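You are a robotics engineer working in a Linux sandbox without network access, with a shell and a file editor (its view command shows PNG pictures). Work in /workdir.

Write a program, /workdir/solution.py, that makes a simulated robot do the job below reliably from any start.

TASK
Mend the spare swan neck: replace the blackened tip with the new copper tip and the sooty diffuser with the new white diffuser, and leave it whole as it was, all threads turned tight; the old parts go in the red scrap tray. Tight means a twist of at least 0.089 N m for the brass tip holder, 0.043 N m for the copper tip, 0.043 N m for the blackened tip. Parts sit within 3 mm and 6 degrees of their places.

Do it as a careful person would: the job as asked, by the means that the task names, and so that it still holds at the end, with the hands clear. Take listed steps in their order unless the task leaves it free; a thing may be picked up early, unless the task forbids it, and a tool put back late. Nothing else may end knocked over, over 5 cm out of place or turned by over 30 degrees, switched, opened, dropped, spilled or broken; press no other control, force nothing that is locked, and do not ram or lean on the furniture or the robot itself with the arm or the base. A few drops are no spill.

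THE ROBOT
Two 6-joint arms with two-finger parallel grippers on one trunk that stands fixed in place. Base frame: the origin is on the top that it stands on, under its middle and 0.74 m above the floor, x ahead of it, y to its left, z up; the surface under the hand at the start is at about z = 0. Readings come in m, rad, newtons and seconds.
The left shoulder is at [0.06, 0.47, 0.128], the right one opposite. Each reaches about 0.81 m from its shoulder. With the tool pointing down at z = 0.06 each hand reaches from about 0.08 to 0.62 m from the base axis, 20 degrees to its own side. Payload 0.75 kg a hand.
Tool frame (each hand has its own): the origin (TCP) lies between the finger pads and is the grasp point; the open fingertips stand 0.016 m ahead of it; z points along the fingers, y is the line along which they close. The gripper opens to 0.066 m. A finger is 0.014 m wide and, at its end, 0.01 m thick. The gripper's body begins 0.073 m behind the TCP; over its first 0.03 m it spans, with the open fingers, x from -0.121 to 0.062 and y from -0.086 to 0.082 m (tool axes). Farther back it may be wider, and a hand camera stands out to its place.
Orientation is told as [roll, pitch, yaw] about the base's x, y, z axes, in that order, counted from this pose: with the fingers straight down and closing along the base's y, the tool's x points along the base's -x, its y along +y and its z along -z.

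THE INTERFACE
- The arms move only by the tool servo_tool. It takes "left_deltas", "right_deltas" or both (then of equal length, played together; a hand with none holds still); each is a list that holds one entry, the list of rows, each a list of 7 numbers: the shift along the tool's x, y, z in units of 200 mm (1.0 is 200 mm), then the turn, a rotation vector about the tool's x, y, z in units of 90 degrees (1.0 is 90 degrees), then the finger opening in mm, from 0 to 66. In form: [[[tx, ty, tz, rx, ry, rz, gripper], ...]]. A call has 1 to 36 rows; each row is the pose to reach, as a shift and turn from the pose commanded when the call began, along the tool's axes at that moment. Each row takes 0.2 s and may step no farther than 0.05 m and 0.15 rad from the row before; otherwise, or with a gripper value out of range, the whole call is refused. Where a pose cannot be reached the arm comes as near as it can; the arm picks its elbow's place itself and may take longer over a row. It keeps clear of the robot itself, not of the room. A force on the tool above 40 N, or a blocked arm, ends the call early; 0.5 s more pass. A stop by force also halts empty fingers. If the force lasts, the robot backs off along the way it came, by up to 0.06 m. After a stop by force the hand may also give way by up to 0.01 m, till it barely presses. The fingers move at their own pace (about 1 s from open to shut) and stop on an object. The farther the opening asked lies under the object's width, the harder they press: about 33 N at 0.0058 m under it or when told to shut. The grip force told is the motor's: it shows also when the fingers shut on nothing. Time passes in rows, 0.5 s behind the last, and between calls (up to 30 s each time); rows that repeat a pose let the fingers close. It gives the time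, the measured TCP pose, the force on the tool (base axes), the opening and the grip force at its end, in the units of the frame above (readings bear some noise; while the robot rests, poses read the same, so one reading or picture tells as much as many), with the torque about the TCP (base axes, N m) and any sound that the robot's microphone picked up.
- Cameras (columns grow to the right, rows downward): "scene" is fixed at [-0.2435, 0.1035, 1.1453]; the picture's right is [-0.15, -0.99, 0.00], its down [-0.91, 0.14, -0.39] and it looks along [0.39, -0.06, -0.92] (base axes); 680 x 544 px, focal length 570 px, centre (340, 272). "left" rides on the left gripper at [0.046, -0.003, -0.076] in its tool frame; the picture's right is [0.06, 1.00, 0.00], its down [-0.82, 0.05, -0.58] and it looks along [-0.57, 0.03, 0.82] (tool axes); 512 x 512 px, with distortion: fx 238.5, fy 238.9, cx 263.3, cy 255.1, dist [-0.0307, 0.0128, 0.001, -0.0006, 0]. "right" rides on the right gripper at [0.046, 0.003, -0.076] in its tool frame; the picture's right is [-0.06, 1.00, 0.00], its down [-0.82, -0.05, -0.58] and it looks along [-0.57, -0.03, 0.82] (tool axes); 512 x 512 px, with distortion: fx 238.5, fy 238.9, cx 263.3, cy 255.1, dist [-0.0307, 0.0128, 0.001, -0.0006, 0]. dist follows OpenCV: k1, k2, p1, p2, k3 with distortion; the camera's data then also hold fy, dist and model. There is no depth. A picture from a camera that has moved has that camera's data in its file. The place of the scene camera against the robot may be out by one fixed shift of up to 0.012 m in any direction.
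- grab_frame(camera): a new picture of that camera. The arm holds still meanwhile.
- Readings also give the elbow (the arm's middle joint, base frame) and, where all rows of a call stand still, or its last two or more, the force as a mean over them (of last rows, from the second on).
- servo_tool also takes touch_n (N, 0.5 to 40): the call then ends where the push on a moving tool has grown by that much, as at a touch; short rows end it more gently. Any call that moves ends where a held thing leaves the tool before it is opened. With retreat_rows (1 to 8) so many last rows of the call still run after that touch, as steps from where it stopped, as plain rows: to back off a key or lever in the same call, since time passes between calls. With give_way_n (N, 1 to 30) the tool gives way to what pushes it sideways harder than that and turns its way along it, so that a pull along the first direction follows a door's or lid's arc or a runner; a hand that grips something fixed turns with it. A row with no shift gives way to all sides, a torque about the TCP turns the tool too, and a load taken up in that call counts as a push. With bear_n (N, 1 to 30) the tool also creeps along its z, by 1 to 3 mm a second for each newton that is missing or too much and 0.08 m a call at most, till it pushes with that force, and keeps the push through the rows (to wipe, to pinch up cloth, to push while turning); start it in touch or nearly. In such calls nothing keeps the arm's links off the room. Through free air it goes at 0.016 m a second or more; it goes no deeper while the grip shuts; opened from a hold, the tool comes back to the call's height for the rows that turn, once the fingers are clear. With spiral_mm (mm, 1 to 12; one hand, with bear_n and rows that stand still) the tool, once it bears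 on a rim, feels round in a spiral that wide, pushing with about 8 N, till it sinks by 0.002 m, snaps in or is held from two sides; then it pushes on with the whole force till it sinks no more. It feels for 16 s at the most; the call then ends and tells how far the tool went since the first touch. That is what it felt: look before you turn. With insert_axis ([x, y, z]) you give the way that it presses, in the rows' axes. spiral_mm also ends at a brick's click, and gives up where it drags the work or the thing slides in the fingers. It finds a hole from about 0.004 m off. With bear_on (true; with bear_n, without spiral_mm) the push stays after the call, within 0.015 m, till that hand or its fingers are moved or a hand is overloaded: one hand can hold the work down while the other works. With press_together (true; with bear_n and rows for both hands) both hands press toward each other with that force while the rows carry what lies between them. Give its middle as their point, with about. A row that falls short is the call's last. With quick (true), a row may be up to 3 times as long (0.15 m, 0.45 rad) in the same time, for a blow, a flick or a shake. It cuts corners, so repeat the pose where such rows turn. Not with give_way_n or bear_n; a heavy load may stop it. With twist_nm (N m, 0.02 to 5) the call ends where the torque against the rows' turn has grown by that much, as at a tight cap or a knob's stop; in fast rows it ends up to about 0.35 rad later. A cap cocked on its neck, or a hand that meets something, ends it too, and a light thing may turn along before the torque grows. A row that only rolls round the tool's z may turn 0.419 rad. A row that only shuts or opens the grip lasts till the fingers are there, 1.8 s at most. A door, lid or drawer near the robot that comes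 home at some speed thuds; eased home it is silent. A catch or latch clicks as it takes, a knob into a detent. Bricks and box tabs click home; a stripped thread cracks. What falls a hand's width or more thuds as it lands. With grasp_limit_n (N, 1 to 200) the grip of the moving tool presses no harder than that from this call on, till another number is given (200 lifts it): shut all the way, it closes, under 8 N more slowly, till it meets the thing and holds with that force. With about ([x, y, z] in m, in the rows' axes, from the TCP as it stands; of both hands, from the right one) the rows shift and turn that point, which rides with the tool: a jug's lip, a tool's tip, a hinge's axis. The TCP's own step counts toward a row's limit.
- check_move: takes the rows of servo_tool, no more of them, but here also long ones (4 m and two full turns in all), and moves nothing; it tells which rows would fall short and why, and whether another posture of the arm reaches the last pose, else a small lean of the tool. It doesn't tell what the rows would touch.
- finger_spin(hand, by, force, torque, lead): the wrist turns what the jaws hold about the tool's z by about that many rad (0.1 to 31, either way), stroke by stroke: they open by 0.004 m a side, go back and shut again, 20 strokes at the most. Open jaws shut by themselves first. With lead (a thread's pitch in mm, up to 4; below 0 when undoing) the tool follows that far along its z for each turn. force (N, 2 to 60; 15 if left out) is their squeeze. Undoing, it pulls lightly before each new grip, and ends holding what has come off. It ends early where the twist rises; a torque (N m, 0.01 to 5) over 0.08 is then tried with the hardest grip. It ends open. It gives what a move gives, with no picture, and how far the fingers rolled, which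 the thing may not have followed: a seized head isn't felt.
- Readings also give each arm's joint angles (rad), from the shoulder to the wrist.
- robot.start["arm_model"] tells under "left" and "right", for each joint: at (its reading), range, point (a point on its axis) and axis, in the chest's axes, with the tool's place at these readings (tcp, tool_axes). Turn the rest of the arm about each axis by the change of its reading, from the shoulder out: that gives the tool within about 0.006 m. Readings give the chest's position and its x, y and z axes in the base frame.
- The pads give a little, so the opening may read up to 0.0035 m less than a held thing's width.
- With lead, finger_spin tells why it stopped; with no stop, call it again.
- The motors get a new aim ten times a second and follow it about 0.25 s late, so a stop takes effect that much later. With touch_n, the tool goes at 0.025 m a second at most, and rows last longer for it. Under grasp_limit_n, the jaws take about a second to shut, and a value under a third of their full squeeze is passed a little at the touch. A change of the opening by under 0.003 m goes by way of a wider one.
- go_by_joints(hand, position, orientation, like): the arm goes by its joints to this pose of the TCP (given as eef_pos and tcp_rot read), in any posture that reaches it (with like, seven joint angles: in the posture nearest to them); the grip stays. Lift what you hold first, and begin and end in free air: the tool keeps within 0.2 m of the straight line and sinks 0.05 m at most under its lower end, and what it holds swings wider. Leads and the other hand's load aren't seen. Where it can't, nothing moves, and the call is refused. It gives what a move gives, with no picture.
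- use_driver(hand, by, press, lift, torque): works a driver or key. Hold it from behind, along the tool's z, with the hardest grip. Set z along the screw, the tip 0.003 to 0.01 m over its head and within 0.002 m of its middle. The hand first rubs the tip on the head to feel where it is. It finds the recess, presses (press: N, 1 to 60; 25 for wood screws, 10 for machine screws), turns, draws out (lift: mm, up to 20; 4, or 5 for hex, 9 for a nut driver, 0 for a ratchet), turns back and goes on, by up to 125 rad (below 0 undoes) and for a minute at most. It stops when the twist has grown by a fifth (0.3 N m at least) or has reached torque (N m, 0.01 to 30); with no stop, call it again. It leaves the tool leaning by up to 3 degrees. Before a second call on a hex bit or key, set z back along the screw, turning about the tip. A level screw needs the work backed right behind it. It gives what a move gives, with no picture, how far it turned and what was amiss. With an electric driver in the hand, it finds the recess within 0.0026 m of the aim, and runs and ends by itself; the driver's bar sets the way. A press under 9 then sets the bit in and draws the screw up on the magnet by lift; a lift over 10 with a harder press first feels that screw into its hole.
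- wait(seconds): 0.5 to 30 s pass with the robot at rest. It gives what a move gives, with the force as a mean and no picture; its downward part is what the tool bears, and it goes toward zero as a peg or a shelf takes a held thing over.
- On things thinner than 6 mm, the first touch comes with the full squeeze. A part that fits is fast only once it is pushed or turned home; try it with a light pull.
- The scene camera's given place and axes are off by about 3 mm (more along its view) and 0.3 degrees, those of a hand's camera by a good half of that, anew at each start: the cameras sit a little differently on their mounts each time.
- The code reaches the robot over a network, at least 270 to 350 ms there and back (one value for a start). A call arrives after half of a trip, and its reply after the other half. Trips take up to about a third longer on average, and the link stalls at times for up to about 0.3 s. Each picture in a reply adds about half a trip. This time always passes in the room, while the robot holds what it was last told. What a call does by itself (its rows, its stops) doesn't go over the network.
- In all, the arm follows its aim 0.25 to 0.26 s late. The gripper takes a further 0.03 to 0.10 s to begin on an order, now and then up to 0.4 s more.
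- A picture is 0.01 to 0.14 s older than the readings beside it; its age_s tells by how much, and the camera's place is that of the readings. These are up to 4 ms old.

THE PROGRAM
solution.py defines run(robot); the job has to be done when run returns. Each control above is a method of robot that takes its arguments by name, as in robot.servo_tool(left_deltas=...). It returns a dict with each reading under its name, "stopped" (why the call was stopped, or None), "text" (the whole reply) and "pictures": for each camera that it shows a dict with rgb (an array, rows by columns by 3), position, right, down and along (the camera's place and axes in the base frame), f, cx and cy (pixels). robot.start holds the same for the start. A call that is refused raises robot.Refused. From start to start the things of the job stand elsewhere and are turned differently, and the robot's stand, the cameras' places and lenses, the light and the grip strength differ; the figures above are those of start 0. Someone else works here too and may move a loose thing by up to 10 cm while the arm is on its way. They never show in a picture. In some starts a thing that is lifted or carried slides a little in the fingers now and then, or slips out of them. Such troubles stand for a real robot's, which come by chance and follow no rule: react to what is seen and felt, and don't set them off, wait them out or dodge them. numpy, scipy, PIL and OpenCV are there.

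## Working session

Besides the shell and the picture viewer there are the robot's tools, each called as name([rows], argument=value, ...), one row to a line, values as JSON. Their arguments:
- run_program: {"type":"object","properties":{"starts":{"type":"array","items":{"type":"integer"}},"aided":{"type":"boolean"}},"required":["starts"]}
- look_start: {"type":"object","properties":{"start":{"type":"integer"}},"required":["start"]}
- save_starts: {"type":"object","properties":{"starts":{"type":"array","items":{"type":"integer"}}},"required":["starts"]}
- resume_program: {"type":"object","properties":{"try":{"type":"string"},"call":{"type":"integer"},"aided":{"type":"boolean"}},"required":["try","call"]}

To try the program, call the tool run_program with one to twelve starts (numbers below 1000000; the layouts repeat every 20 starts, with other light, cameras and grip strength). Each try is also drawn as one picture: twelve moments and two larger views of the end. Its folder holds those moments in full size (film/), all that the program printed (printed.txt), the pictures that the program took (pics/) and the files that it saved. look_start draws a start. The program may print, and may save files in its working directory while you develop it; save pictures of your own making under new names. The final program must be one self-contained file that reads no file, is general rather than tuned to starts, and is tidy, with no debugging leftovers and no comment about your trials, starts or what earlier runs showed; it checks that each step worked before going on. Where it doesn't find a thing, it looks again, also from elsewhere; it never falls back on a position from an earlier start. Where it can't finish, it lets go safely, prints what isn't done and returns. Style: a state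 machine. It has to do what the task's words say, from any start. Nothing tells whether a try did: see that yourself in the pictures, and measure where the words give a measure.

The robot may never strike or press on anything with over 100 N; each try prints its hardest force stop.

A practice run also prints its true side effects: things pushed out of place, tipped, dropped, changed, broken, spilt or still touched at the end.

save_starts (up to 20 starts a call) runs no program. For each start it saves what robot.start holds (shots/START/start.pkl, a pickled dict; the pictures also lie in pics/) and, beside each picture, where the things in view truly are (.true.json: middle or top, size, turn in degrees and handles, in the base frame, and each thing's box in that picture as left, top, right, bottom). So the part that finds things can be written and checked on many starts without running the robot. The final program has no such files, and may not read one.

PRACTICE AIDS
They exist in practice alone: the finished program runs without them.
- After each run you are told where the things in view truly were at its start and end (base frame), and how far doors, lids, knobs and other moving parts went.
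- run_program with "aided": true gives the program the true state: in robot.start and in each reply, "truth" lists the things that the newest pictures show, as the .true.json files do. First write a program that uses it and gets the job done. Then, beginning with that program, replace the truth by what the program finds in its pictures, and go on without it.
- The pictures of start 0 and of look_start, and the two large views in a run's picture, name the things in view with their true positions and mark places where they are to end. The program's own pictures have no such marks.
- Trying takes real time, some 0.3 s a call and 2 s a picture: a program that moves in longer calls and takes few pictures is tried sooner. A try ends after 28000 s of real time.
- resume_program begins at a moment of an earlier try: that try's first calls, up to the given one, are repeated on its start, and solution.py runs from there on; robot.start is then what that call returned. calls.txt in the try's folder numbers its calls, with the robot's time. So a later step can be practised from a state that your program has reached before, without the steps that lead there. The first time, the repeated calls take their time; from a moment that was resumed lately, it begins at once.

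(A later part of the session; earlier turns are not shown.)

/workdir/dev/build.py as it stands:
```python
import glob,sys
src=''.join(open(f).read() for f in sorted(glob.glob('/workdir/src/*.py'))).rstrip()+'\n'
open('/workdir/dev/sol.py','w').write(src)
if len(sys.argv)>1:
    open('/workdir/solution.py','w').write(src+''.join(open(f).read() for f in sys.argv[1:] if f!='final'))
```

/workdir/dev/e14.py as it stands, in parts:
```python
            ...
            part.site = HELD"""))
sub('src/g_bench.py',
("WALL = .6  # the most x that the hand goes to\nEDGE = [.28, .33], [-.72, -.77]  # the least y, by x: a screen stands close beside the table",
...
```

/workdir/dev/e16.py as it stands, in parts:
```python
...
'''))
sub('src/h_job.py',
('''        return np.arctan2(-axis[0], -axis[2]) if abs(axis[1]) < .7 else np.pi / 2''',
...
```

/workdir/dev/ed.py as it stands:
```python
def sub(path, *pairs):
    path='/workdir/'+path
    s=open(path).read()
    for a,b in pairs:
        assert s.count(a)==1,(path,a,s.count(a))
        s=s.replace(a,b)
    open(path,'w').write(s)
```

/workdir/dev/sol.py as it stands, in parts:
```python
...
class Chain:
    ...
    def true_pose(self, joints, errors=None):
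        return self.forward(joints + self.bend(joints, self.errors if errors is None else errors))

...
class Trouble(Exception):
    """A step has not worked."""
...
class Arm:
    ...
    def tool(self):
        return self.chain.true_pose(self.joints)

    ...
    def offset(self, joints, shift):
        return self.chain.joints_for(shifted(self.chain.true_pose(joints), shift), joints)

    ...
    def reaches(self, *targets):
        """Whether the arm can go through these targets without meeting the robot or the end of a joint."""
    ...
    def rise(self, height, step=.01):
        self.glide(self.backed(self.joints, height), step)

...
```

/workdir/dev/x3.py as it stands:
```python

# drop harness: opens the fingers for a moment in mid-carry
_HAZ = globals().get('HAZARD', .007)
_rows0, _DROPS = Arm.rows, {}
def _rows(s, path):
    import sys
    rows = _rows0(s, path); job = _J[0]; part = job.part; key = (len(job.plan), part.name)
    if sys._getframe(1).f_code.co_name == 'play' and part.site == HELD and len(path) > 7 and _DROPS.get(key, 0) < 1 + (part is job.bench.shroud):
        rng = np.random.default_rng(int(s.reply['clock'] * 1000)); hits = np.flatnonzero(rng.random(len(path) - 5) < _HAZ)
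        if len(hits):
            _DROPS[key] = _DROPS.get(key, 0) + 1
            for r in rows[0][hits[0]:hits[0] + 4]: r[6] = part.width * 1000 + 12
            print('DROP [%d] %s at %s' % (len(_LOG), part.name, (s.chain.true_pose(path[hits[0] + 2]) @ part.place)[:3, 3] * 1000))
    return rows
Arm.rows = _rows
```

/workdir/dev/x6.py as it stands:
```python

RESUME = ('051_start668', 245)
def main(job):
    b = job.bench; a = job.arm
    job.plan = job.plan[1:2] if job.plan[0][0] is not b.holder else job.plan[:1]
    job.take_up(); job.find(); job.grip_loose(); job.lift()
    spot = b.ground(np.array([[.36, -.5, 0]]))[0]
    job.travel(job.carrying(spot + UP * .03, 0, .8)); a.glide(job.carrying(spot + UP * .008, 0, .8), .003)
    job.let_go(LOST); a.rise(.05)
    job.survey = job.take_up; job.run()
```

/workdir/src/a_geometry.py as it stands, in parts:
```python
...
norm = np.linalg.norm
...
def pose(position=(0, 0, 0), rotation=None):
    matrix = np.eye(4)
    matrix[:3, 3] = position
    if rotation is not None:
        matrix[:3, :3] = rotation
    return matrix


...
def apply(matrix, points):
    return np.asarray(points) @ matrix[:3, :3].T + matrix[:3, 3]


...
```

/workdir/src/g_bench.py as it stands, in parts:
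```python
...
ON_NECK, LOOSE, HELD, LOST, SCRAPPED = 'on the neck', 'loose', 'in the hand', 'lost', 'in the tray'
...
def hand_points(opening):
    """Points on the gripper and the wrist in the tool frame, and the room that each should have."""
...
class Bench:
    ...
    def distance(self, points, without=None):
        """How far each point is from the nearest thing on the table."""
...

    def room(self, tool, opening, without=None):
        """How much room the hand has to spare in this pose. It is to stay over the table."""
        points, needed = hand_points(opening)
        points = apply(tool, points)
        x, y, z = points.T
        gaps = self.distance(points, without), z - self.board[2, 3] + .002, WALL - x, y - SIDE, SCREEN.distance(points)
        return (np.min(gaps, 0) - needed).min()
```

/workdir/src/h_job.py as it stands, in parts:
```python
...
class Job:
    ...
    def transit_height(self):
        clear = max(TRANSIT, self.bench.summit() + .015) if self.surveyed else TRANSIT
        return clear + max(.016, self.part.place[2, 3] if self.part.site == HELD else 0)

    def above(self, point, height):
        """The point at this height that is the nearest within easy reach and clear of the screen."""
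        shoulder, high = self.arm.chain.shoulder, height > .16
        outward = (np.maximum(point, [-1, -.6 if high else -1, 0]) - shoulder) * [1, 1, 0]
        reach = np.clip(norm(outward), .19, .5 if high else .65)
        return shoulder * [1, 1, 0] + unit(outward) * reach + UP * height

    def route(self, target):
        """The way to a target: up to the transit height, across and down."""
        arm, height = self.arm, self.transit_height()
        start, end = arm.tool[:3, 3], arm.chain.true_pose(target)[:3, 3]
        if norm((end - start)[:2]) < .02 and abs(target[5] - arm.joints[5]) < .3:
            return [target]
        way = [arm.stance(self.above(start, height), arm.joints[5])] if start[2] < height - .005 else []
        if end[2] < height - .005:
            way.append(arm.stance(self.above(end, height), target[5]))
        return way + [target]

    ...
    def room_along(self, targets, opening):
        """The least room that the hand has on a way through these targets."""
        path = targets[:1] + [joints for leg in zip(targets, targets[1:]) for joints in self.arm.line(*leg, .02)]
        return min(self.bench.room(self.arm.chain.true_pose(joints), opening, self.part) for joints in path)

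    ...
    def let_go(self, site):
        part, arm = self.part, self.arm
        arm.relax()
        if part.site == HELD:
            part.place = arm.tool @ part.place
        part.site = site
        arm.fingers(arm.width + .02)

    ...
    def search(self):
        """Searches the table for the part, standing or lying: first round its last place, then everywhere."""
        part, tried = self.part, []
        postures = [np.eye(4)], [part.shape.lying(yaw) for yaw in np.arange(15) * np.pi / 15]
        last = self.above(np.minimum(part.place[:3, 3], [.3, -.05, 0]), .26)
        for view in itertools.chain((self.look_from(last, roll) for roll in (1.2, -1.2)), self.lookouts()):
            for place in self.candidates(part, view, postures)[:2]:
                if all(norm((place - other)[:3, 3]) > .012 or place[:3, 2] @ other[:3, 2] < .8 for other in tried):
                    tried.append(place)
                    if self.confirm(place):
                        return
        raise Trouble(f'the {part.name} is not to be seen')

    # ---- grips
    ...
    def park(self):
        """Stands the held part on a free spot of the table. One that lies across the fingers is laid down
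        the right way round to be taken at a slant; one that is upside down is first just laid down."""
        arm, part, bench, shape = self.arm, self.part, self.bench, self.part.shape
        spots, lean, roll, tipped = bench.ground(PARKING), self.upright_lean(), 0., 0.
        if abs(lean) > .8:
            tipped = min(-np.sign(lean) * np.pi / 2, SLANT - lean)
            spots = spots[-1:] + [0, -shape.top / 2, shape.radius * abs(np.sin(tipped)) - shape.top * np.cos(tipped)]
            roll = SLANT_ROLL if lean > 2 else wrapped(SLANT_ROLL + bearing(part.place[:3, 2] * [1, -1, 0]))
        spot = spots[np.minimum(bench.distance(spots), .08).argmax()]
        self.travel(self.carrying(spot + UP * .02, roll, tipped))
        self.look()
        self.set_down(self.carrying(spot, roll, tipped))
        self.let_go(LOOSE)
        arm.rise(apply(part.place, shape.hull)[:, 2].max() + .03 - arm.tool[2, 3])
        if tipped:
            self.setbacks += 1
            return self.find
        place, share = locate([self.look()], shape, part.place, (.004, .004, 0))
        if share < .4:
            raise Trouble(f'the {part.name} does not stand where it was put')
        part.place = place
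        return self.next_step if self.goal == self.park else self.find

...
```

```bash
cd /workdir; cut -c1-180 runs/054_start668/detail.txt | tail -n +8 | head -90
```

```text
    shows_on_neck [280] at [190.  -54.1 140.1] moved [ 1.7  1.3 -4.5] tilt [-0.  0.] share 0.27
    candidates [284] [([326.0, -498.0, 24.0], [0.0, 0.0, -1.0]), ([326.0, -498.0, 24.0], [0.0, 0.0, -1.0]), ([321.0, -501.0, 6.0], [1.0, 0.1, 0.0])]
    refine [290] at [ 326.3 -498.8   25.4] moved [-0.1 -1.1  1.5] axis [  -0.   -0. -100.] share 0.76
  [290] t=692 -> grip_loose  tool [ 326.5 -497.9  140.8] w 0.0496 brass[ 325 -509   13]/-83/180
    grip 1 [-0.11, -0.03, 2.37, -0.07, 0.8, -0.09] z [-0.0, 0.0, -1.0] room 4.9
    grip_loose [296] at [ 327.1 -499.8   25.4] moved [ 0.7  1.  -0. ] tilt [-0.  0.] share 0.81
  [298] t=709 -> lift  tool [ 327.3 -499.6   24.4] w 0.0143 brass[ 325 -508   13]/-97/180
    look [301] at [ 327.7 -499.9   51.9] moved [-0.2 -0.  -0.3] tilt [0.  0.2] share 0.82
  [301] t=714 -> deliver  tool [ 327.8 -499.9   50.5] w 0.0143 
    look [305] at [ 400.2 -637.5   40.6] moved [ 0.2 -0.  -0.4] tilt [ -8.6 -44. ] share 0.82
    set_down [27.2, 27.5, 27.8, 28.3, 26.3, 25.1, 25.1, 24.8] [-1.6, 2.4, 9.7]
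  [316] t=746 -> find  tool [ 409.4 -592.7   59.8] w 0.0340 brass[ 392 -648    8]/170/93
    refine [324] at [ 398.1 -626.6   25.2] moved [-2.7 12.2  2.5] axis [-10.1 -78.5 -61.1] share 0.54
    candidates [327] [([400.0, -624.0, 6.0], [-0.1, -1.0, -0.0]), ([399.0, -624.0, 6.0], [-0.1, -1.0, -0.0]), ([396.0, -650.0, 6.0], [0.1, 1.0, 0.0])]
    refine [333] at [ 398.2 -625.     8.1] moved [-1.4 -1.   2.5] axis [-10.5 -99.4  -2.7] share 0.88
  [333] t=793 -> grip_loose  tool [ 397.6 -637.3  140.6] w 0.0500 brass[ 392 -648    8]/170/93
    grip 1 [-0.46, 0.28, 1.96, -0.07, 0.9, 1.23] z [-0.0, 0.0, -1.0] room 3.6
    grip_loose [339] at [ 398.  -626.3    8.1] moved [-0.  -0.   1.3] tilt [ -6. -57.] share 0.65
  [345] t=822 -> lift  tool [ 398.4 -640.1   19.6] w 0.0156 brass[ 394 -649    8]/170/94
    look [348] at [ 399.1 -627.5   35. ] moved [ 0.2 -0.   1.3] tilt [ -5.7 -57. ] share 0.63
    look [348] at [ 396.5 -653.2   34.1] moved [ 0.4  0.  -0.9] tilt [ 5.7 57. ] share 0.71
  [348] t=826 -> deliver  tool [ 397.7 -639.8   46.8] w 0.0156 
      [351] heard: thud, thud, thud
park: the part has slipped out of the fingers
  [354] t=845 -> find  tool [ 401.3 -609.   178.3] w 0.0260 brass[ 491 -796 -733]/175/91
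    shows_on_neck [364] at [190.2 -54.1 140.3] moved [ 1.8  1.1 -4.3] tilt [-0.  0.] share 0.23
    candidates [368] []
    candidates [370] []
    candidates [373] []
    candidates [375] []
    candidates [377] []
    candidates [379] []
    candidates [381] []
    candidates [383] [([126.0, 49.0, 6.0], [0.8, 0.6, -0.0]), ([135.0, 51.0, 23.0], [0.0, 0.0, -1.0]), ([125.0, 66.0, 6.0], [0.5, -0.8, 0.0])]
    refine [389] at [130.8  38.7   4.8] moved [  4.7 -10.4  -0.9] axis [91.1 41.4 -0.2] share 0.22
    refine [396] at [143.3  41.2   2.4] moved [  8.7  -9.4 -21.1] axis [  0.  -0. 100.] share 0.31
    candidates [400] []
    candidates [402] []
    candidates [404] [([140.0, 54.0, 6.0], [0.6, -0.8, -0.0]), ([159.0, 38.0, 6.0], [-0.8, 0.6, 0.0]), ([143.0, 47.0, 24.0], [0.0, -0.0, -1.0])]
    refine [410] at [137.4  50.6   5.6] moved [-2.6 -3.6 -0.1] axis [ 60.3 -79.7  -1.5] share 0.42
    refine [417] at [159.   30.4   6.4] moved [-0.3 -8.1  0.8] axis [-83.6  54.9   0.6] share 0.30
    candidates [421] []
find: the tip holder is not to be seen
  [424] t=1103 -> find  tool [ 200.1 -600.   289.7] w 0.0621 brass[ 491 -796 -733]/175/91
    shows_on_neck [432] at [190.1 -54.4 140. ] moved [ 1.7  1.4 -4.6] tilt [-0.  0.] share 0.27
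    candidates [436] []
    candidates [438] []
    candidates [441] []
    candidates [443] []
    candidates [445] []
    candidates [447] []
    candidates [449] []
    candidates [451] [([128.0, 49.0, 6.0], [0.5, 0.8, 0.0]), ([140.0, 44.0, 6.0], [-0.5, 0.8, -0.0]), ([136.0, 50.0, 24.0], [-0.0, 0.0, -1.0])]
    refine [457] at [127.7  63.3   6. ] moved [-0.5 14.8  0.3] axis [49.1 87.1  0.2] share 0.18
    refine [464] at [134.2  48.1   5.6] moved [-5.3  3.8 -0. ] axis [-43.8  89.9   1.8] share 0.22
    candidates [468] []
    candidates [470] []
    candidates [472] [([158.0, 34.0, 6.0], [-0.6, 0.8, 0.0]), ([144.0, 47.0, 24.0], [0.0, -0.0, -1.0]), ([160.0, 38.0, 6.0], [-0.8, 0.6, 0.0])]
    refine [478] at [154.1  31.    6.2] moved [-3.6 -2.8  0.6] axis [-51.9  85.4   2.7] share 0.42
    refine [485] at [143.8  36.   25.9] moved [  0.  -10.9   2.3] axis [  -0.   -0. -100.] share 0.39
    candidates [489] []
find: the tip holder is not to be seen
  [492] t=1344 -> find  tool [ 199.9 -600.   289.6] w 0.0620 brass[ 491 -796 -733]/175/91
    shows_on_neck [500] at [190.  -54.2 140. ] moved [ 1.4  1.4 -4.7] tilt [-0.  0.] share 0.26
    candidates [504] []
    candidates [506] []
    candidates [509] []
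    candidates [511] []
    candidates [513] []
    candidates [515] []
    candidates [517] []
    candidates [519] [([140.0, 44.0, 6.0], [-0.6, 0.8, 0.0]), ([139.0, 44.0, 6.0], [-0.6, 0.8, 0.0]), ([136.0, 49.0, 24.0], [0.0, 0.0, -1.0])]
    refine [525] at [133.6  47.3   5.8] moved [-6.   3.   0.1] axis [-57.3  82.    1.6] share 0.14
    candidates [529] []
    candidates [531] []
    candidates [533] [([159.0, 38.0, 6.0], [-0.8, 0.6, 0.0]), ([140.0, 54.0, 6.0], [0.7, -0.7, -0.0]), ([143.0, 47.0, 24.0], [0.0, -0.0, -1.0])]
    refine [539] at [154.7  27.1   6.5] moved [ -4.5 -11.1   0.8] axis [-69.4  72.    0.9] share 0.33
    refine [546] at [137.5  51.    5.8] moved [-2.2 -3.1  0.1] axis [ 61.  -79.2  -1.3] share 0.42
    candidates [550] []
find: the tip holder is not to be seen
  [553] t=1565 -> find  tool [ 200.7 -600.3  288.5] w 0.0619 brass[ 491 -796 -733]/175/91
    shows_on_neck [561] at [190.4 -54.3 139.9] moved [ 1.7  1.4 -4.7] tilt [-0.  0.] share 0.21
    candidates [565] []
    candidates [567] []
    candidates [570] []
    candidates [572] []
    candidates [574] []
    candidates [576] []
    candidates [578] []
    candidates [580] [([127.0, 50.0, 6.0], [0.7, 0.7, 0.0]), ([139.0, 45.0, 6.0], [-0.6, 0.8, -0.0]), ([139.0, 44.0, 6.0], [-0.6, 0.8, -0.0])]
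```

```bash
cd /workdir; python3 -c "
import cv2
im=cv2.imread('runs/054_start668/fits0.png');cv2.imwrite('v/a.png',im[320:960,:])"
```

```text
(no output)
```

View /workdir/v/a.png

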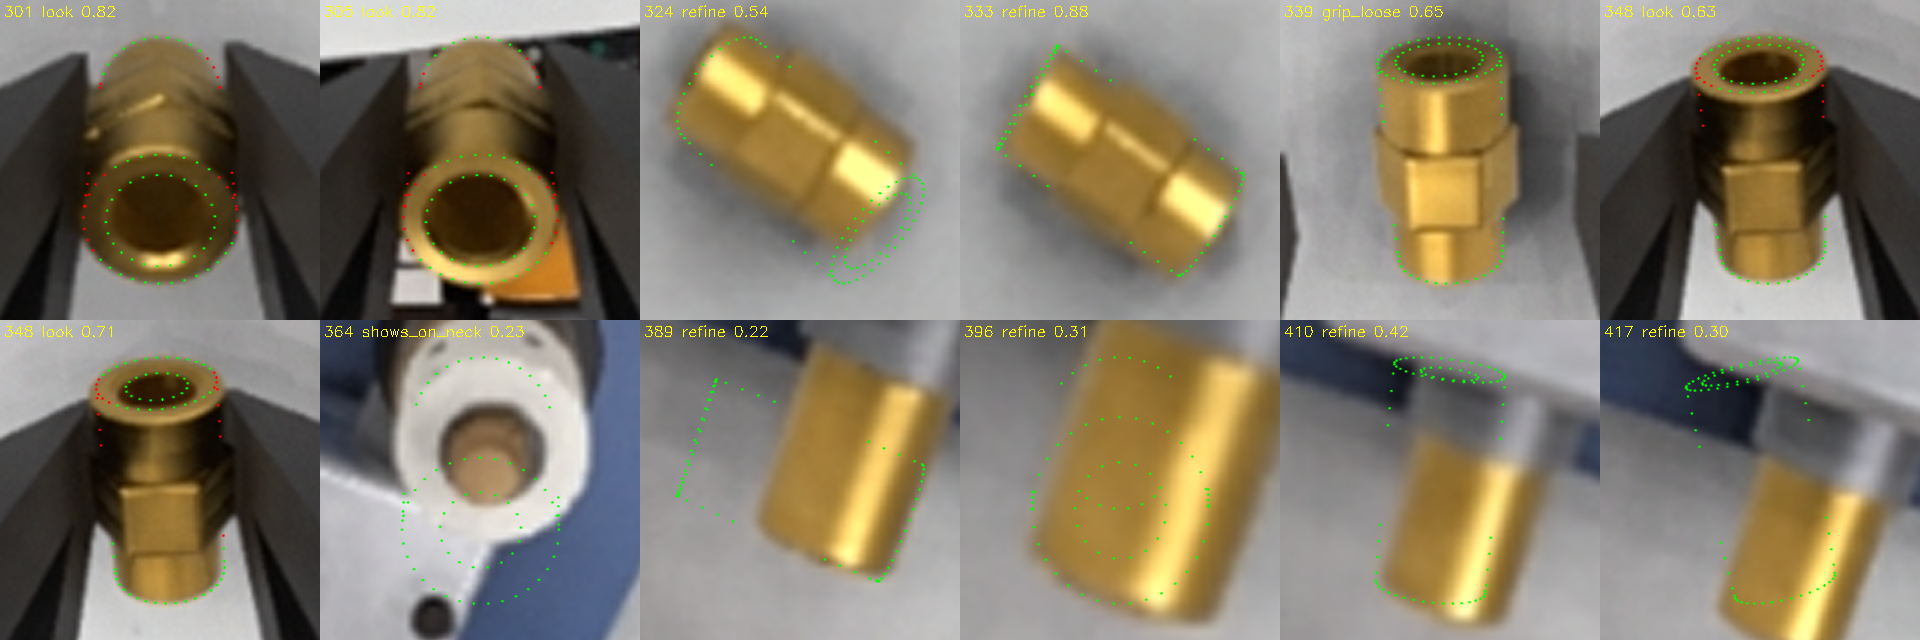

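```bash
cd /workdir/dev; cat > e17.py <<'E'
from ed import sub
sub('src/h_job.py',
('''        """The way to a target: up to the transit height, across and down."""
        arm, height = self.arm, self.transit_height()
        start, end = arm.tool[:3, 3], arm.chain.true_pose(target)[:3, 3]
        if norm((end - start)[:2]) < .02 and abs(target[5] - arm.joints[5]) < .3:
            return [target]
''','''        """The way to a target: up, across and down. A load stays low where the table is clear."""
        arm, height = self.arm, self.transit_height()
        start, end = arm.tool[:3, 3], arm.chain.true_pose(target)[:3, 3]
        if norm((end - start)[:2]) < .02 and abs(target[5] - arm.joints[5]) < .3:
            return [target]
        if self.part.site == HELD and max(start[2], end[2]) < .1:
            low = max(start[2], end[2]) + .02
            way = [arm.offset(joints, self.above(point, low) - point)
                   for joints, point in ((arm.joints, start), (target, end))]
            if self.room_along(way, arm.width) > .015 and arm.reaches(*way, target):
                return way + [target]
'''),
('''        self.let_go(LOOSE)
        arm.rise(apply''','''        self.let_go(LOOSE if tipped > -1.8 else LOST)
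        arm.rise(apply'''),
('''                        return
        raise Trouble(f'the {part.name} is not to be seen')''','''                        return
        self.setbacks += 2
        raise Trouble(f'the {part.name} is not to be seen')'''))
sub('src/g_bench.py',
('''    def room(self, tool, opening, without=None):
        """How much room the hand has to spare in this pose. It is to stay over the table."""
        points, needed = hand_points(opening)
        points = apply(tool, points)
        x, y, z = points.T
        gaps = self.distance(points, without), z''','''    def room(self, tool, opening, part):
        """How much room the hand has to spare in this pose, with the part that it holds or is to take.
        It is to stay over the table."""
        points, needed = hand_points(opening)
        if part.site == HELD:
            load = apply(part.place, part.shape.hull)
            points, needed = np.r_[points, load], np.r_[needed, np.zeros(len(load))]
        points = apply(tool, points)
        x, y, z = points.T
        gaps = self.distance(points, part), z'''))
E
python3 e17.py; cd ..; grep -n 'setbacks' src/h_job.py; python3 dev/build.py dev/log.py dev/x6.py; awk 'length>120' src/*.py
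```

```text
6:PATIENCE = 12  # setbacks that one step may have
29:        self.setbacks, self.grips = 0, []  # of the present step
41:                self.setbacks += 1
42:                state = self.recover if self.setbacks <= PATIENCE + 3 else None
173:            if self.setbacks and part.shape is not DIFFUSER:
296:        self.setbacks += 2
400:        if self.setbacks > PATIENCE:
403:        if part.site == LOST or part.site == ON_NECK and self.setbacks:
498:            self.setbacks += 1
599:        (self.part, self.goal, _), self.setbacks, self.grips = self.plan[0], 0, []
609:        arm.glide(arm.backed(arm.joints, .02) if self.setbacks % 2 else arm.offset(arm.joints, UP * .02), .004)
613:            return self.deliver if self.setbacks % 2 and self.setbacks <= PATIENCE else self.park
614:        return self.survey if not self.surveyed and self.setbacks <= PATIENCE else self.find
```

```bash
cd /workdir/dev; python3 -c "
from ed import sub
sub('src/h_job.py',('if self.room_along(way, arm.width) > .015','if self.room_along([arm.joints, *way], arm.width) > .015'))"; cd ..; python3 dev/build.py dev/log.py dev/x6.py; awk 'length>120' src/*.py
```

```text
(no output)
```

resume_program(try="051_start668", call=245, aided=true)

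```text
start 668: the program ran to its end; ended at 1312 s after 352 calls; force stops 0; side effects: none; picture: runs/055_start668/film.png
truly, at the start (base frame, m): swan neck holder middle [0.188, -0.036, 0.075], turned -65.0 degrees; white diffuser middle [0.158, -0.193, 0.028], turned -94.0 degrees; nickel gas shroud middle [0.199, -0.06, 0.154], turned -65.0 degrees; red scrap tray top [0.13, 0.143, 0.004], turned -92.0 degrees; spares board middle [0.156, -0.221, 0.013], turned -94.0 degrees; neck leaflet middle [0.454, -0.046, 0.133], turned -85.0 degrees
truly, at the end (base frame, m): swan neck holder middle [0.188, -0.036, 0.075], turned -65.0 degrees; white diffuser middle [0.199, -0.061, 0.136], turned -129.0 degrees; brass tip holder middle [0.199, -0.06, 0.157], turned 120.0 degrees; nickel gas shroud middle [0.271, -0.428, 0.042], turned -124.0 degrees; blackened tip middle [0.128, 0.154, 0.009], turned -6.0 degrees; sooty diffuser middle [0.128, 0.124, 0.012], turned -52.0 degrees; red scrap tray top [0.13, 0.145, 0.004], turned -92.0 degrees; spares board middle [0.156, -0.221, 0.013], turned -94.0 degrees; neck leaflet middle [0.454, -0.046, 0.133], turned -85.0 degrees
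lift: the part has slipped out of the fingers
grip_loose: the tip holder has moved
cpu 55 calls 598 pics 105
```

```bash
cd /workdir; cut -c1-170 runs/055_start668/detail.txt | tail -n +18 | grep -v 'track_neck\|shows_on' | head -70
```

```text
    candidates [319] [([320.0, -478.0, 6.0], [-1.0, 0.2, -0.0]), ([294.0, -472.0, 6.0], [1.0, -0.3, 0.0]), ([294.0, -473.0, 6.0], [1.0, -0.2, 0.0])]
    refine [324] at [ 320.3 -479.4    5.9] moved [ 0.6 -1.   0.2] axis [-97.2  23.3  -1.1] share 0.86
  [324] t=772 -> grip_loose  tool [ 306.9 -475.6  140.2] w 0.0501 brass[ 307 -486    7]/-15/91
    grip 1 [-0.07, 0.13, 2.24, -0.01, 1.07, -2.99] z [-0.29, 0.07, -0.96] room 0.2
    grip_loose [330] at [ 320.  -479.6    5.9] moved [-0.   0.2  0.3] tilt [-55.7  13.3] share 0.36
grip_loose: the tip holder has moved
  [334] t=798 -> find  tool [ 315.3 -478.5  150.7] w 0.0420 brass[ 307 -486    7]/-15/91
    refine [343] at [ 320.5 -479.3    5.9] moved [ 0.2  0.1 -0.1] axis [-97.6  21.8  -1.1] share 0.89
  [343] t=820 -> grip_loose  tool [ 308.8 -476.4  141.3] w 0.0500 brass[ 307 -486    7]/-15/91
    grip 1 [-0.15, -0.08, 2.46, 0.16, 0.76, -0.08] z [0.03, 0.16, -0.99] room 1.3
    grip_loose [349] at [ 322.2 -480.3    5.9] moved [ 0.   0.7 -1.8] tilt [-55.9  12.5] share 0.67
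  [355] t=845 -> lift  tool [ 309.5 -481.2   20.5] w 0.0153 brass[ 308 -488    7]/4/92
    look [358] at [ 323.2 -486.9   31.2] moved [ 0.   0.  -1.9] tilt [-56.   12.2] share 0.69
    look [358] at [ 297.8 -481.4   30.9] moved [0.1 0.  2.1] tilt [ 56.  -12.2] share 0.59
  [358] t=850 -> deliver  tool [ 309.  -486.2   45.9] w 0.0153 
    look [362] at [ 399.9 -638.3   24.2] moved [-0.9  0.   0.1] tilt [10.8 56.3] share 0.77
    look [362] at [ 404.9 -612.6   24.5] moved [-0.7  0.  -0. ] tilt [-10.8 -56.3] share 0.61
    set_down [24.6, 23.6, 21.5, 21.4, 21.2] [-0.2, 0.8, 9.9]
  [370] t=875 -> find  tool [ 404.2 -625.7   47.2] w 0.0337 brass[ 403 -636    8]/-15/94
    refine [378] at [ 404.8 -638.1    8. ] moved [ 3.4  0.6 -0.2] axis [20.3 97.9  2.9] share 0.83
  [378] t=890 -> grip_loose  tool [ 403.6 -625.4  140.5] w 0.0499 brass[ 403 -636    8]/-15/94
    grip 1 [0.03, 0.47, 1.98, -1.02, 1.2, 2.42] z [-0.16, -0.77, -0.62] room 5.2
    grip_loose [384] at [ 402.9 -640.2    7.9] moved [ 0.  -1.4 -2.5] tilt [11.6 56.1] share 0.47
  [390] t=922 -> lift  tool [ 408.2 -615.1   18.6] w 0.0154 brass[ 402 -636    8]/-14/94
    look [393] at [ 408.6 -607.9   34.6] moved [ 0.8  0.  -0. ] tilt [11.6 56.1] share 0.45
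    look [393] at [ 413.9 -582.    36.2] moved [ 1.3  0.  -0.3] tilt [-11.6 -56.1] share 0.65
  [393] t=928 -> deliver  tool [ 413.8 -582.8   44.7] w 0.0154 
    look [398] at [ 398.7 -637.3   26.1] moved [ 0.1  0.  -0.4] tilt [-10.8 -56.2] share 0.73
    look [398] at [ 393.9 -662.5   25.7] moved [0.4 0.  1. ] tilt [10.8 56.2] share 0.31
    set_down [23.8, 22.3, 21.2, 21.0, 21.1] [-4.4, 1.7, 9.0]
  [406] t=947 -> find  tool [ 405.5 -601.5   48.6] w 0.0356 brass[ 394 -660    8]/-14/94
    refine [414] at [ 401.3 -637.1    8. ] moved [ 0.9  1.2 -1.6] axis [-17.3 -98.4  -4.9] share 0.91
  [414] t=965 -> grip_loose  tool [ 398.2 -651.3  140.2] w 0.0505 brass[ 394 -660    8]/-14/94
    grip 1 [-0.49, 0.3, 1.93, -0.07, 0.91, -1.87] z [-0.0, 0.0, -1.0] room 3.2
    grip_loose [420] at [ 401.5 -637.4    8. ] moved [ 0.  -0.3  0.3] tilt [ -9.9 -56.4] share 0.65
  [426] t=990 -> lift  tool [ 400.3 -650.5   19.6] w 0.0153 brass[ 395 -661    8]/-14/94
    look [429] at [ 402.  -638.1   34.3] moved [ 0.4 -0.   0.3] tilt [ -9.6 -56.4] share 0.76
    look [429] at [ 397.6 -664.    33.5] moved [ 0.8  0.  -0.4] tilt [ 9.6 56.4] share 0.52
  [429] t=994 -> deliver  tool [ 399.8 -650.6   45.5] w 0.0153 
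    look [434] at [ 399.7 -638.    25.7] moved [ 0. -0. -0.] tilt [10.8 56.3] share 0.78
    look [434] at [ 404.7 -612.    26.4] moved [ 0.6 -0.  -0.3] tilt [-10.8 -56.3] share 0.57
    set_down [19.8, 20.7, 17.9, 16.5, 16.4, 16.4] [-2.7, 0.7, 7.4]
  [443] t=1021 -> find  tool [ 402.2 -626.4   46.7] w 0.0353 brass[ 398 -634    8]/165/94
    refine [449] at [ 400.1 -636.3    8.1] moved [-0.1  2.3 -0.1] axis [20.8 97.8 -2.1] share 0.77
  [449] t=1031 -> grip_loose  tool [ 403.1 -626.2  139.7] w 0.0505 brass[ 398 -634    8]/165/94
    grip 1 [0.03, 0.46, 2.0, -1.02, 1.19, 2.43] z [-0.16, -0.77, -0.62] room 3.9
    grip_loose [455] at [ 398.  -640.9    8.2] moved [ 0.  -1.2 -4.9] tilt [11.9 56. ] share 0.66
  [461] t=1063 -> lift  tool [ 403.9 -616.3   18.5] w 0.0156 brass[ 398 -635    8]/166/94
    look [464] at [ 404.2 -609.4   33.5] moved [ 0.2 -0.  -1. ] tilt [12.1 56. ] share 0.37
    look [464] at [ 403.6 -612.2   32.8] moved [-0.5 -0.   1.7] tilt [12.1 56. ] share 0.47
    look [464] at [ 410.  -582.8   34.5] moved [ 1.5 -0.   0. ] tilt [-12.1 -56. ] share 0.28
  [464] t=1069 -> deliver  tool [ 409.7 -583.7   43.9] w 0.0156 
    look [469] at [ 259.9 -530.3   17. ] moved [ 0.9 -0.  -0.9] tilt [ 0.1 -0. ] share 0.46
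    look [469] at [ 259.3 -530.1   12.9] moved [ 0.3 -0.   0.6] tilt [ 0.1 -0. ] share 0.61
    look [469] at [ 260.2 -530.4   41.7] moved [ 1.1 -0.   2.3] tilt [-0.1  0. ] share 0.26
    set_down [31.3, 29.5, 29.1, 26.6, 25.2, 24.2, 22.4, 21.9, 21.6] [-3.0, 1.0, 10.4]
    park [482] at [ 258.9 -529.8   -5.9] moved [-0.3 -0.2  0. ] tilt [ 0.1 -0.2] share 0.61
  [482] t=1097 -> find  tool [ 290.2 -538.9   50.6] w 0.0337 brass[ 260 -538   13]/-50/0
    refine [490] at [ 261.3 -530.    -1.5] moved [ 2.3 -0.2  4.4] axis [  0.2  -0.3 100. ] share 0.87
  [490] t=1114 -> grip_loose  tool [ 258.8 -530.3  139.7] w 0.0496 brass[ 260 -538   13]/-50/0
    grip 1 [-0.29, -0.2, 2.57, -0.07, 0.77, -1.03] z [-0.0, 0.0, -1.0] room 8.3
    grip_loose [494] at [ 262.1 -530.9   -1.5] moved [ 1.1 -0.5  0. ] tilt [ 0.1 -0.2] share 0.96
  [498] t=1128 -> lift  tool [ 261.8 -531.1   21.8] w 0.0139 brass[ 259 -538   13]/-49/0
    look [501] at [ 261.7 -531.8   26. ] moved [-0.3 -0.   0.7] tilt [-0.1 -0.2] share 0.92
    look [501] at [ 261.6 -532.    52. ] moved [-0.4  0.  -0.5] tilt [0.1 0.2] share 0.62
  [501] t=1133 -> deliver  tool [ 261.6 -532.    48.6] w 0.0139 
    look [504] at [188.3 -53.1 214.8] moved [-0.1 -0.   0.4] tilt [0.1 0.1] share 0.79
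    look [504] at [188.4 -53.  240.7] moved [-0.2  0.  -0. ] tilt [-0.1 -0.1] share 0.61
    look [508] at [189.1 -53.  158.5] moved [-0.3 -0.   0.3] tilt [-0.  -0.1] share 0.69
    look [508] at [189.1 -53.  184.3] moved [-0.2 -0.   0.1] tilt [0.  0.1] share 0.50
```

```bash
cd /workdir; python3 dev/build.py dev/log.py dev/x3.py
```

```text
(no output)
```

run_program(starts=[773,794,815,836,857,878,899,920], aided=true)

```text
start 773: the program ran to its end; ended at 1315 s after 594 calls; force stops 0; side effects: none; picture: runs/056_start773/film.png
truly, at the start (base frame, m): swan neck holder middle [0.216, -0.061, 0.075], turned -39.0 degrees; white diffuser middle [0.106, -0.211, 0.028], turned -88.0 degrees; copper tip middle [0.203, -0.233, 0.015], turned -65.0 degrees; nickel gas shroud middle [0.237, -0.077, 0.154], turned -39.0 degrees; blackened tip middle [0.237, -0.077, 0.179], turned -39.0 degrees; red scrap tray top [0.109, 0.137, 0.004], turned -80.0 degrees; neck leaflet middle [0.483, -0.058, 0.133], turned -87.0 degrees; spares board middle [0.107, -0.239, 0.013], turned -88.0 degrees
truly, at the end (base frame, m): swan neck holder middle [0.216, -0.061, 0.075], turned -39.0 degrees; nickel gas shroud middle [0.237, -0.078, 0.154], turned -39.0 degrees; blackened tip middle [0.104, 0.145, 0.009], turned -5.0 degrees; sooty diffuser middle [0.112, 0.121, 0.012], turned -20.0 degrees; red scrap tray top [0.109, 0.139, 0.004], turned -80.0 degrees; spares board middle [0.107, -0.239, 0.013], turned -88.0 degrees; neck leaflet middle [0.483, -0.058, 0.133], turned -87.0 degrees
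DROP [184] tip holder at [ 260.7 -528.4  131.6]
[184] heard: thud
park: the part has slipped out of the fingers
cpu 71 calls 595 pics 96

start 794: the program ran to its end; ended at 1245 s after 562 calls; force stops 0; side effects: none; picture: runs/056_start794/film.png
truly, at the start (base frame, m): swan neck holder middle [0.158, -0.079, 0.075], turned -65.0 degrees; white diffuser middle [0.101, -0.259, 0.028], turned -68.0 degrees; copper tip middle [0.021, -0.265, 0.015], turned -53.0 degrees; nickel gas shroud middle [0.169, -0.103, 0.154], turned -65.0 degrees; red scrap tray top [0.119, 0.102, 0.004], turned -94.0 degrees; spares board middle [0.112, -0.284, 0.013], turned -68.0 degrees; neck leaflet middle [0.398, -0.083, 0.133], turned -93.0 degrees
truly, at the end (base frame, m): swan neck holder middle [0.158, -0.079, 0.075], turned -65.0 degrees; nickel gas shroud middle [0.169, -0.103, 0.154], turned -63.0 degrees; blackened tip middle [0.118, 0.124, 0.009], turned -3.0 degrees; sooty diffuser middle [0.116, 0.086, 0.012], turned -52.0 degrees; red scrap tray top [0.119, 0.105, 0.004], turned -94.0 degrees; spares board middle [0.112, -0.284, 0.013], turned -68.0 degrees; neck leaflet middle [0.398, -0.083, 0.133], turned -93.0 degrees
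DROP [112] blackened tip at [186.4 -55.6 239.6]
[112] heard: thud
scrap: the part has slipped out of the fingers
cpu 74 calls 563 pics 97

start 815: the program ran to its end; ended at 1825 s after 811 calls; force stops 1, the hardest at 40 N; side effects: none; picture: runs/056_start815/film.png
truly, at the start (base frame, m): swan neck holder middle [0.186, -0.061, 0.075], turned -33.0 degrees; white diffuser middle [0.141, -0.213, 0.028], turned -82.0 degrees; copper tip middle [0.085, -0.346, 0.015], turned 11.0 degrees; nickel gas shroud middle [0.208, -0.076, 0.154], turned -33.0 degrees; blackened tip middle [0.208, -0.076, 0.179], turned -33.0 degrees; red scrap tray top [0.169, 0.146, 0.004], turned -97.0 degrees; spares board middle [0.145, -0.24, 0.013], turned -82.0 degrees; neck leaflet middle [0.421, -0.053, 0.133], turned -91.0 degrees
truly, at the end (base frame, m): swan neck holder middle [0.186, -0.061, 0.075], turned -33.0 degrees; copper tip middle [0.208, -0.076, 0.179], turned 86.0 degrees; nickel gas shroud middle [0.208, -0.076, 0.154], turned 175.0 degrees; blackened tip middle [0.203, 0.146, 0.009], turned 54.0 degrees; sooty diffuser middle [0.171, 0.141, 0.014], turned -9.0 degrees; red scrap tray top [0.17, 0.153, 0.004], turned -94.0 degrees; spares board middle [0.145, -0.24, 0.013], turned -82.0 degrees; neck leaflet middle [0.421, -0.053, 0.133], turned -91.0 degrees
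DROP [39] shroud at [ 269.8 -420.2   16.2]
park: the part has slipped out of the fingers
DROP [194] blackened tip at [172.1 146.4 153.9]
[194] heard: thud
scrap: the part has slipped out of the fingers
DROP [285] sooty diffuser at [200.8 -36.3 240.1]
[285] heard: thud, thud
scrap: the part has slipped out of the fingers
DROP [525] copper tip at [ 148.7 -359.2  216.6]
[525] heard: thud
park: the part has slipped out of the fingers
grip_loose: the fingers have not closed on the copper tip
cpu 157 calls 812 pics 133

start 836: the program ran to its end; ended at 997 s after 409 calls; force stops 0; side effects: none; picture: runs/056_start836/film.png
truly, at the start (base frame, m): swan neck holder middle [0.192, -0.062, 0.075], turned -99.0 degrees; white diffuser middle [0.121, -0.214, 0.028], turned -108.0 degrees; copper tip middle [0.156, -0.348, 0.015], turned -123.0 degrees; nickel gas shroud middle [0.188, -0.088, 0.154], turned -99.0 degrees; red scrap tray top [0.146, 0.14, 0.004], turned -101.0 degrees; spares board middle [0.112, -0.241, 0.013], turned -108.0 degrees; neck leaflet middle [0.426, -0.045, 0.133], turned -81.0 degrees
truly, at the end (base frame, m): swan neck holder middle [0.192, -0.062, 0.075], turned -99.0 degrees; white diffuser middle [0.121, -0.214, 0.028], turned -108.0 degrees; brass tip holder middle [0.188, -0.088, 0.157], turned -111.0 degrees; copper tip middle [0.156, -0.348, 0.015], turned -123.0 degrees; nickel gas shroud middle [0.27, -0.419, 0.042], turned -155.0 degrees; blackened tip middle [0.408, -0.337, 0.005], turned -141.0 degrees; sooty diffuser middle [0.188, -0.088, 0.136], turned -99.0 degrees; red scrap tray top [0.146, 0.14, 0.004], turned -101.0 degrees; spares board middle [0.112, -0.241, 0.013], turned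 -108.0 degrees; neck leaflet middle [0.426, -0.045, 0.133], turned -81.0 degrees
DROP [118] blackened tip at [194.4  -0.1 247.4]
[118] heard: thud, thud
scrap: the part has slipped out of the fingers
grip_loose: the blackened tip has moved
grip_loose: the blackened tip has moved
grip_loose: the hand does not come to its place
grip_loose: the fingers have not closed on the blackened tip
grip_loose: the fingers have not closed on the blackened tip
grip_loose: the blackened tip has moved
grip_loose: the blackened tip has moved
grip_loose: the blackened tip has moved
grip_loose: the blackened tip has moved
grip_loose: the fingers have not closed on the blackened tip
grip_loose: the blackened tip has moved
grip_loose: the hand does not come to its place
Not done: scrap the blackened tip; take the holder off; scrap the sooty diffuser; fit the white diffuser; screw the holder on; screw the copper tip in; push the shroud on
cpu 128 calls 410 pics 78

start 857: the program ran to its end; ended at 1674 s after 766 calls; force stops 0; side effects: none; picture: runs/056_start857/film.png
truly, at the start (base frame, m): swan neck holder middle [0.203, -0.057, 0.075], turned -40.0 degrees; white diffuser middle [0.104, -0.238, 0.028], turned -89.0 degrees; copper tip middle [0.207, -0.204, 0.015], turned 79.0 degrees; nickel gas shroud middle [0.223, -0.074, 0.154], turned -40.0 degrees; red scrap tray top [0.168, 0.143, 0.004], turned -87.0 degrees; neck leaflet middle [0.449, -0.04, 0.133], turned -81.0 degrees; spares board middle [0.105, -0.266, 0.013], turned -89.0 degrees
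truly, at the end (base frame, m): swan neck holder middle [0.203, -0.057, 0.075], turned -41.0 degrees; nickel gas shroud middle [0.223, -0.075, 0.154], turned -39.0 degrees; blackened tip middle [0.169, 0.164, 0.009], turned -10.0 degrees; sooty diffuser middle [0.17, 0.124, 0.012], turned -27.0 degrees; red scrap tray top [0.168, 0.145, 0.004], turned -87.0 degrees; spares board middle [0.105, -0.266, 0.013], turned -89.0 degrees; neck leaflet middle [0.449, -0.04, 0.133], turned -81.0 degrees
DROP [131] blackened tip at [200.5  63.7 204. ]
[131] heard: thud
scrap: the part has slipped out of the fingers
grip_loose: the hand cannot get at the blackened tip
grip_loose: the hand cannot get at the blackened tip
grip_loose: the hand cannot get at the blackened tip
DROP [402] tip holder at [ 252.4 -314.4  218.8]
[402] heard: thud
mount: the part has slipped out of the fingers
DROP [592] copper tip at [ 220.8 -161.4  219.3]
[592] heard: thud
mount: the part has slipped out of the fingers
cpu 137 calls 767 pics 130

start 878: the program ran to its end; ended at 1749 s after 760 calls; force stops 0; side effects: none; picture: runs/056_start878/film.png
truly, at the start (base frame, m): swan neck holder middle [0.205, -0.035, 0.075], turned -63.0 degrees; white diffuser middle [0.158, -0.252, 0.028], turned -61.0 degrees; nickel gas shroud middle [0.217, -0.058, 0.154], turned -63.0 degrees; red scrap tray top [0.165, 0.154, 0.004], turned -91.0 degrees; spares board middle [0.171, -0.276, 0.013], turned -61.0 degrees; neck leaflet middle [0.462, -0.069, 0.133], turned -90.0 degrees
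truly, at the end (base frame, m): swan neck holder middle [0.205, -0.035, 0.075], turned -63.0 degrees; nickel gas shroud middle [0.217, -0.059, 0.154], turned -156.0 degrees; blackened tip middle [0.152, 0.203, 0.009], turned 93.0 degrees; sooty diffuser middle [0.164, 0.157, 0.012], turned -19.0 degrees; red scrap tray top [0.166, 0.159, 0.004], turned -91.0 degrees; spares board middle [0.171, -0.277, 0.013], turned -60.0 degrees; neck leaflet middle [0.462, -0.069, 0.133], turned -90.0 degrees
DROP [40] shroud at [ 244.6 -291.3  220.6]
[40] heard: thud
park: the part has slipped out of the fingers
DROP [199] blackened tip at [162.3 182.6  18.8]
scrap: the part has slipped out of the fingers
DROP [263] tip holder at [ 239.4 -370.7  218.7]
[263] heard: thud
park: the part has slipped out of the fingers
DROP [345] sooty diffuser at [162.4 144.9  17.3]
scrap: the part has slipped out of the fingers
DROP [427] tip holder at [ 234.7 -277.6  217.8]
[427] heard: thud
mount: the part has slipped out of the fingers
mount: the hand does not come to its place
cpu 153 calls 761 pics 138

start 899: the program ran to its end; ended at 1229 s after 578 calls; force stops 0; side effects: none; picture: runs/056_start899/film.png
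truly, at the start (base frame, m): swan neck holder middle [0.192, -0.068, 0.075], turned -113.0 degrees; white diffuser middle [0.091, -0.254, 0.028], turned -69.0 degrees; copper tip middle [0.071, -0.324, 0.029], turned -24.0 degrees; nickel gas shroud middle [0.181, -0.093, 0.154], turned -113.0 degrees; blackened tip middle [0.181, -0.093, 0.179], turned -113.0 degrees; red scrap tray top [0.165, 0.156, 0.004], turned -118.0 degrees; neck leaflet middle [0.463, -0.086, 0.133], turned -100.0 degrees; spares board middle [0.101, -0.28, 0.013], turned -69.0 degrees
truly, at the end (base frame, m): swan neck holder middle [0.191, -0.068, 0.075], turned -113.0 degrees; copper tip middle [0.181, -0.093, 0.179], turned 120.0 degrees; nickel gas shroud middle [0.181, -0.093, 0.154], turned -113.0 degrees; blackened tip middle [0.171, 0.166, 0.009], turned -12.0 degrees; sooty diffuser middle [0.157, 0.146, 0.012], turned -102.0 degrees; red scrap tray top [0.165, 0.16, 0.004], turned -118.0 degrees; spares board middle [0.101, -0.28, 0.013], turned -69.0 degrees; neck leaflet middle [0.463, -0.086, 0.133], turned -100.0 degrees
DROP [568] shroud at [189.  -94.9 144.8]
cpu 67 calls 579 pics 95

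start 920: the program ran to its end; ended at 1144 s after 516 calls; force stops 0; side effects: none; picture: runs/056_start920/film.png
truly, at the start (base frame, m): swan neck holder middle [0.193, -0.061, 0.075], turned -75.0 degrees; white diffuser middle [0.162, -0.232, 0.028], turned -92.0 degrees; copper tip middle [0.055, -0.324, 0.015], turned 25.0 degrees; nickel gas shroud middle [0.2, -0.087, 0.154], turned -75.0 degrees; red scrap tray top [0.135, 0.139, 0.004], turned -98.0 degrees; spares board middle [0.162, -0.26, 0.013], turned -92.0 degrees
truly, at the end (base frame, m): swan neck holder middle [0.193, -0.061, 0.075], turned -75.0 degrees; nickel gas shroud middle [0.2, -0.087, 0.154], turned -74.0 degrees; blackened tip middle [0.136, 0.152, 0.009], turned -9.0 degrees; sooty diffuser middle [0.134, 0.127, 0.012], turned -59.0 degrees; red scrap tray top [0.136, 0.145, 0.004], turned -98.0 degrees; spares board middle [0.162, -0.26, 0.013], turned -92.0 degrees; neck leaflet middle [0.44, -0.066, 0.133], turned -90.0 degrees
cpu 60 calls 517 pics 89
```

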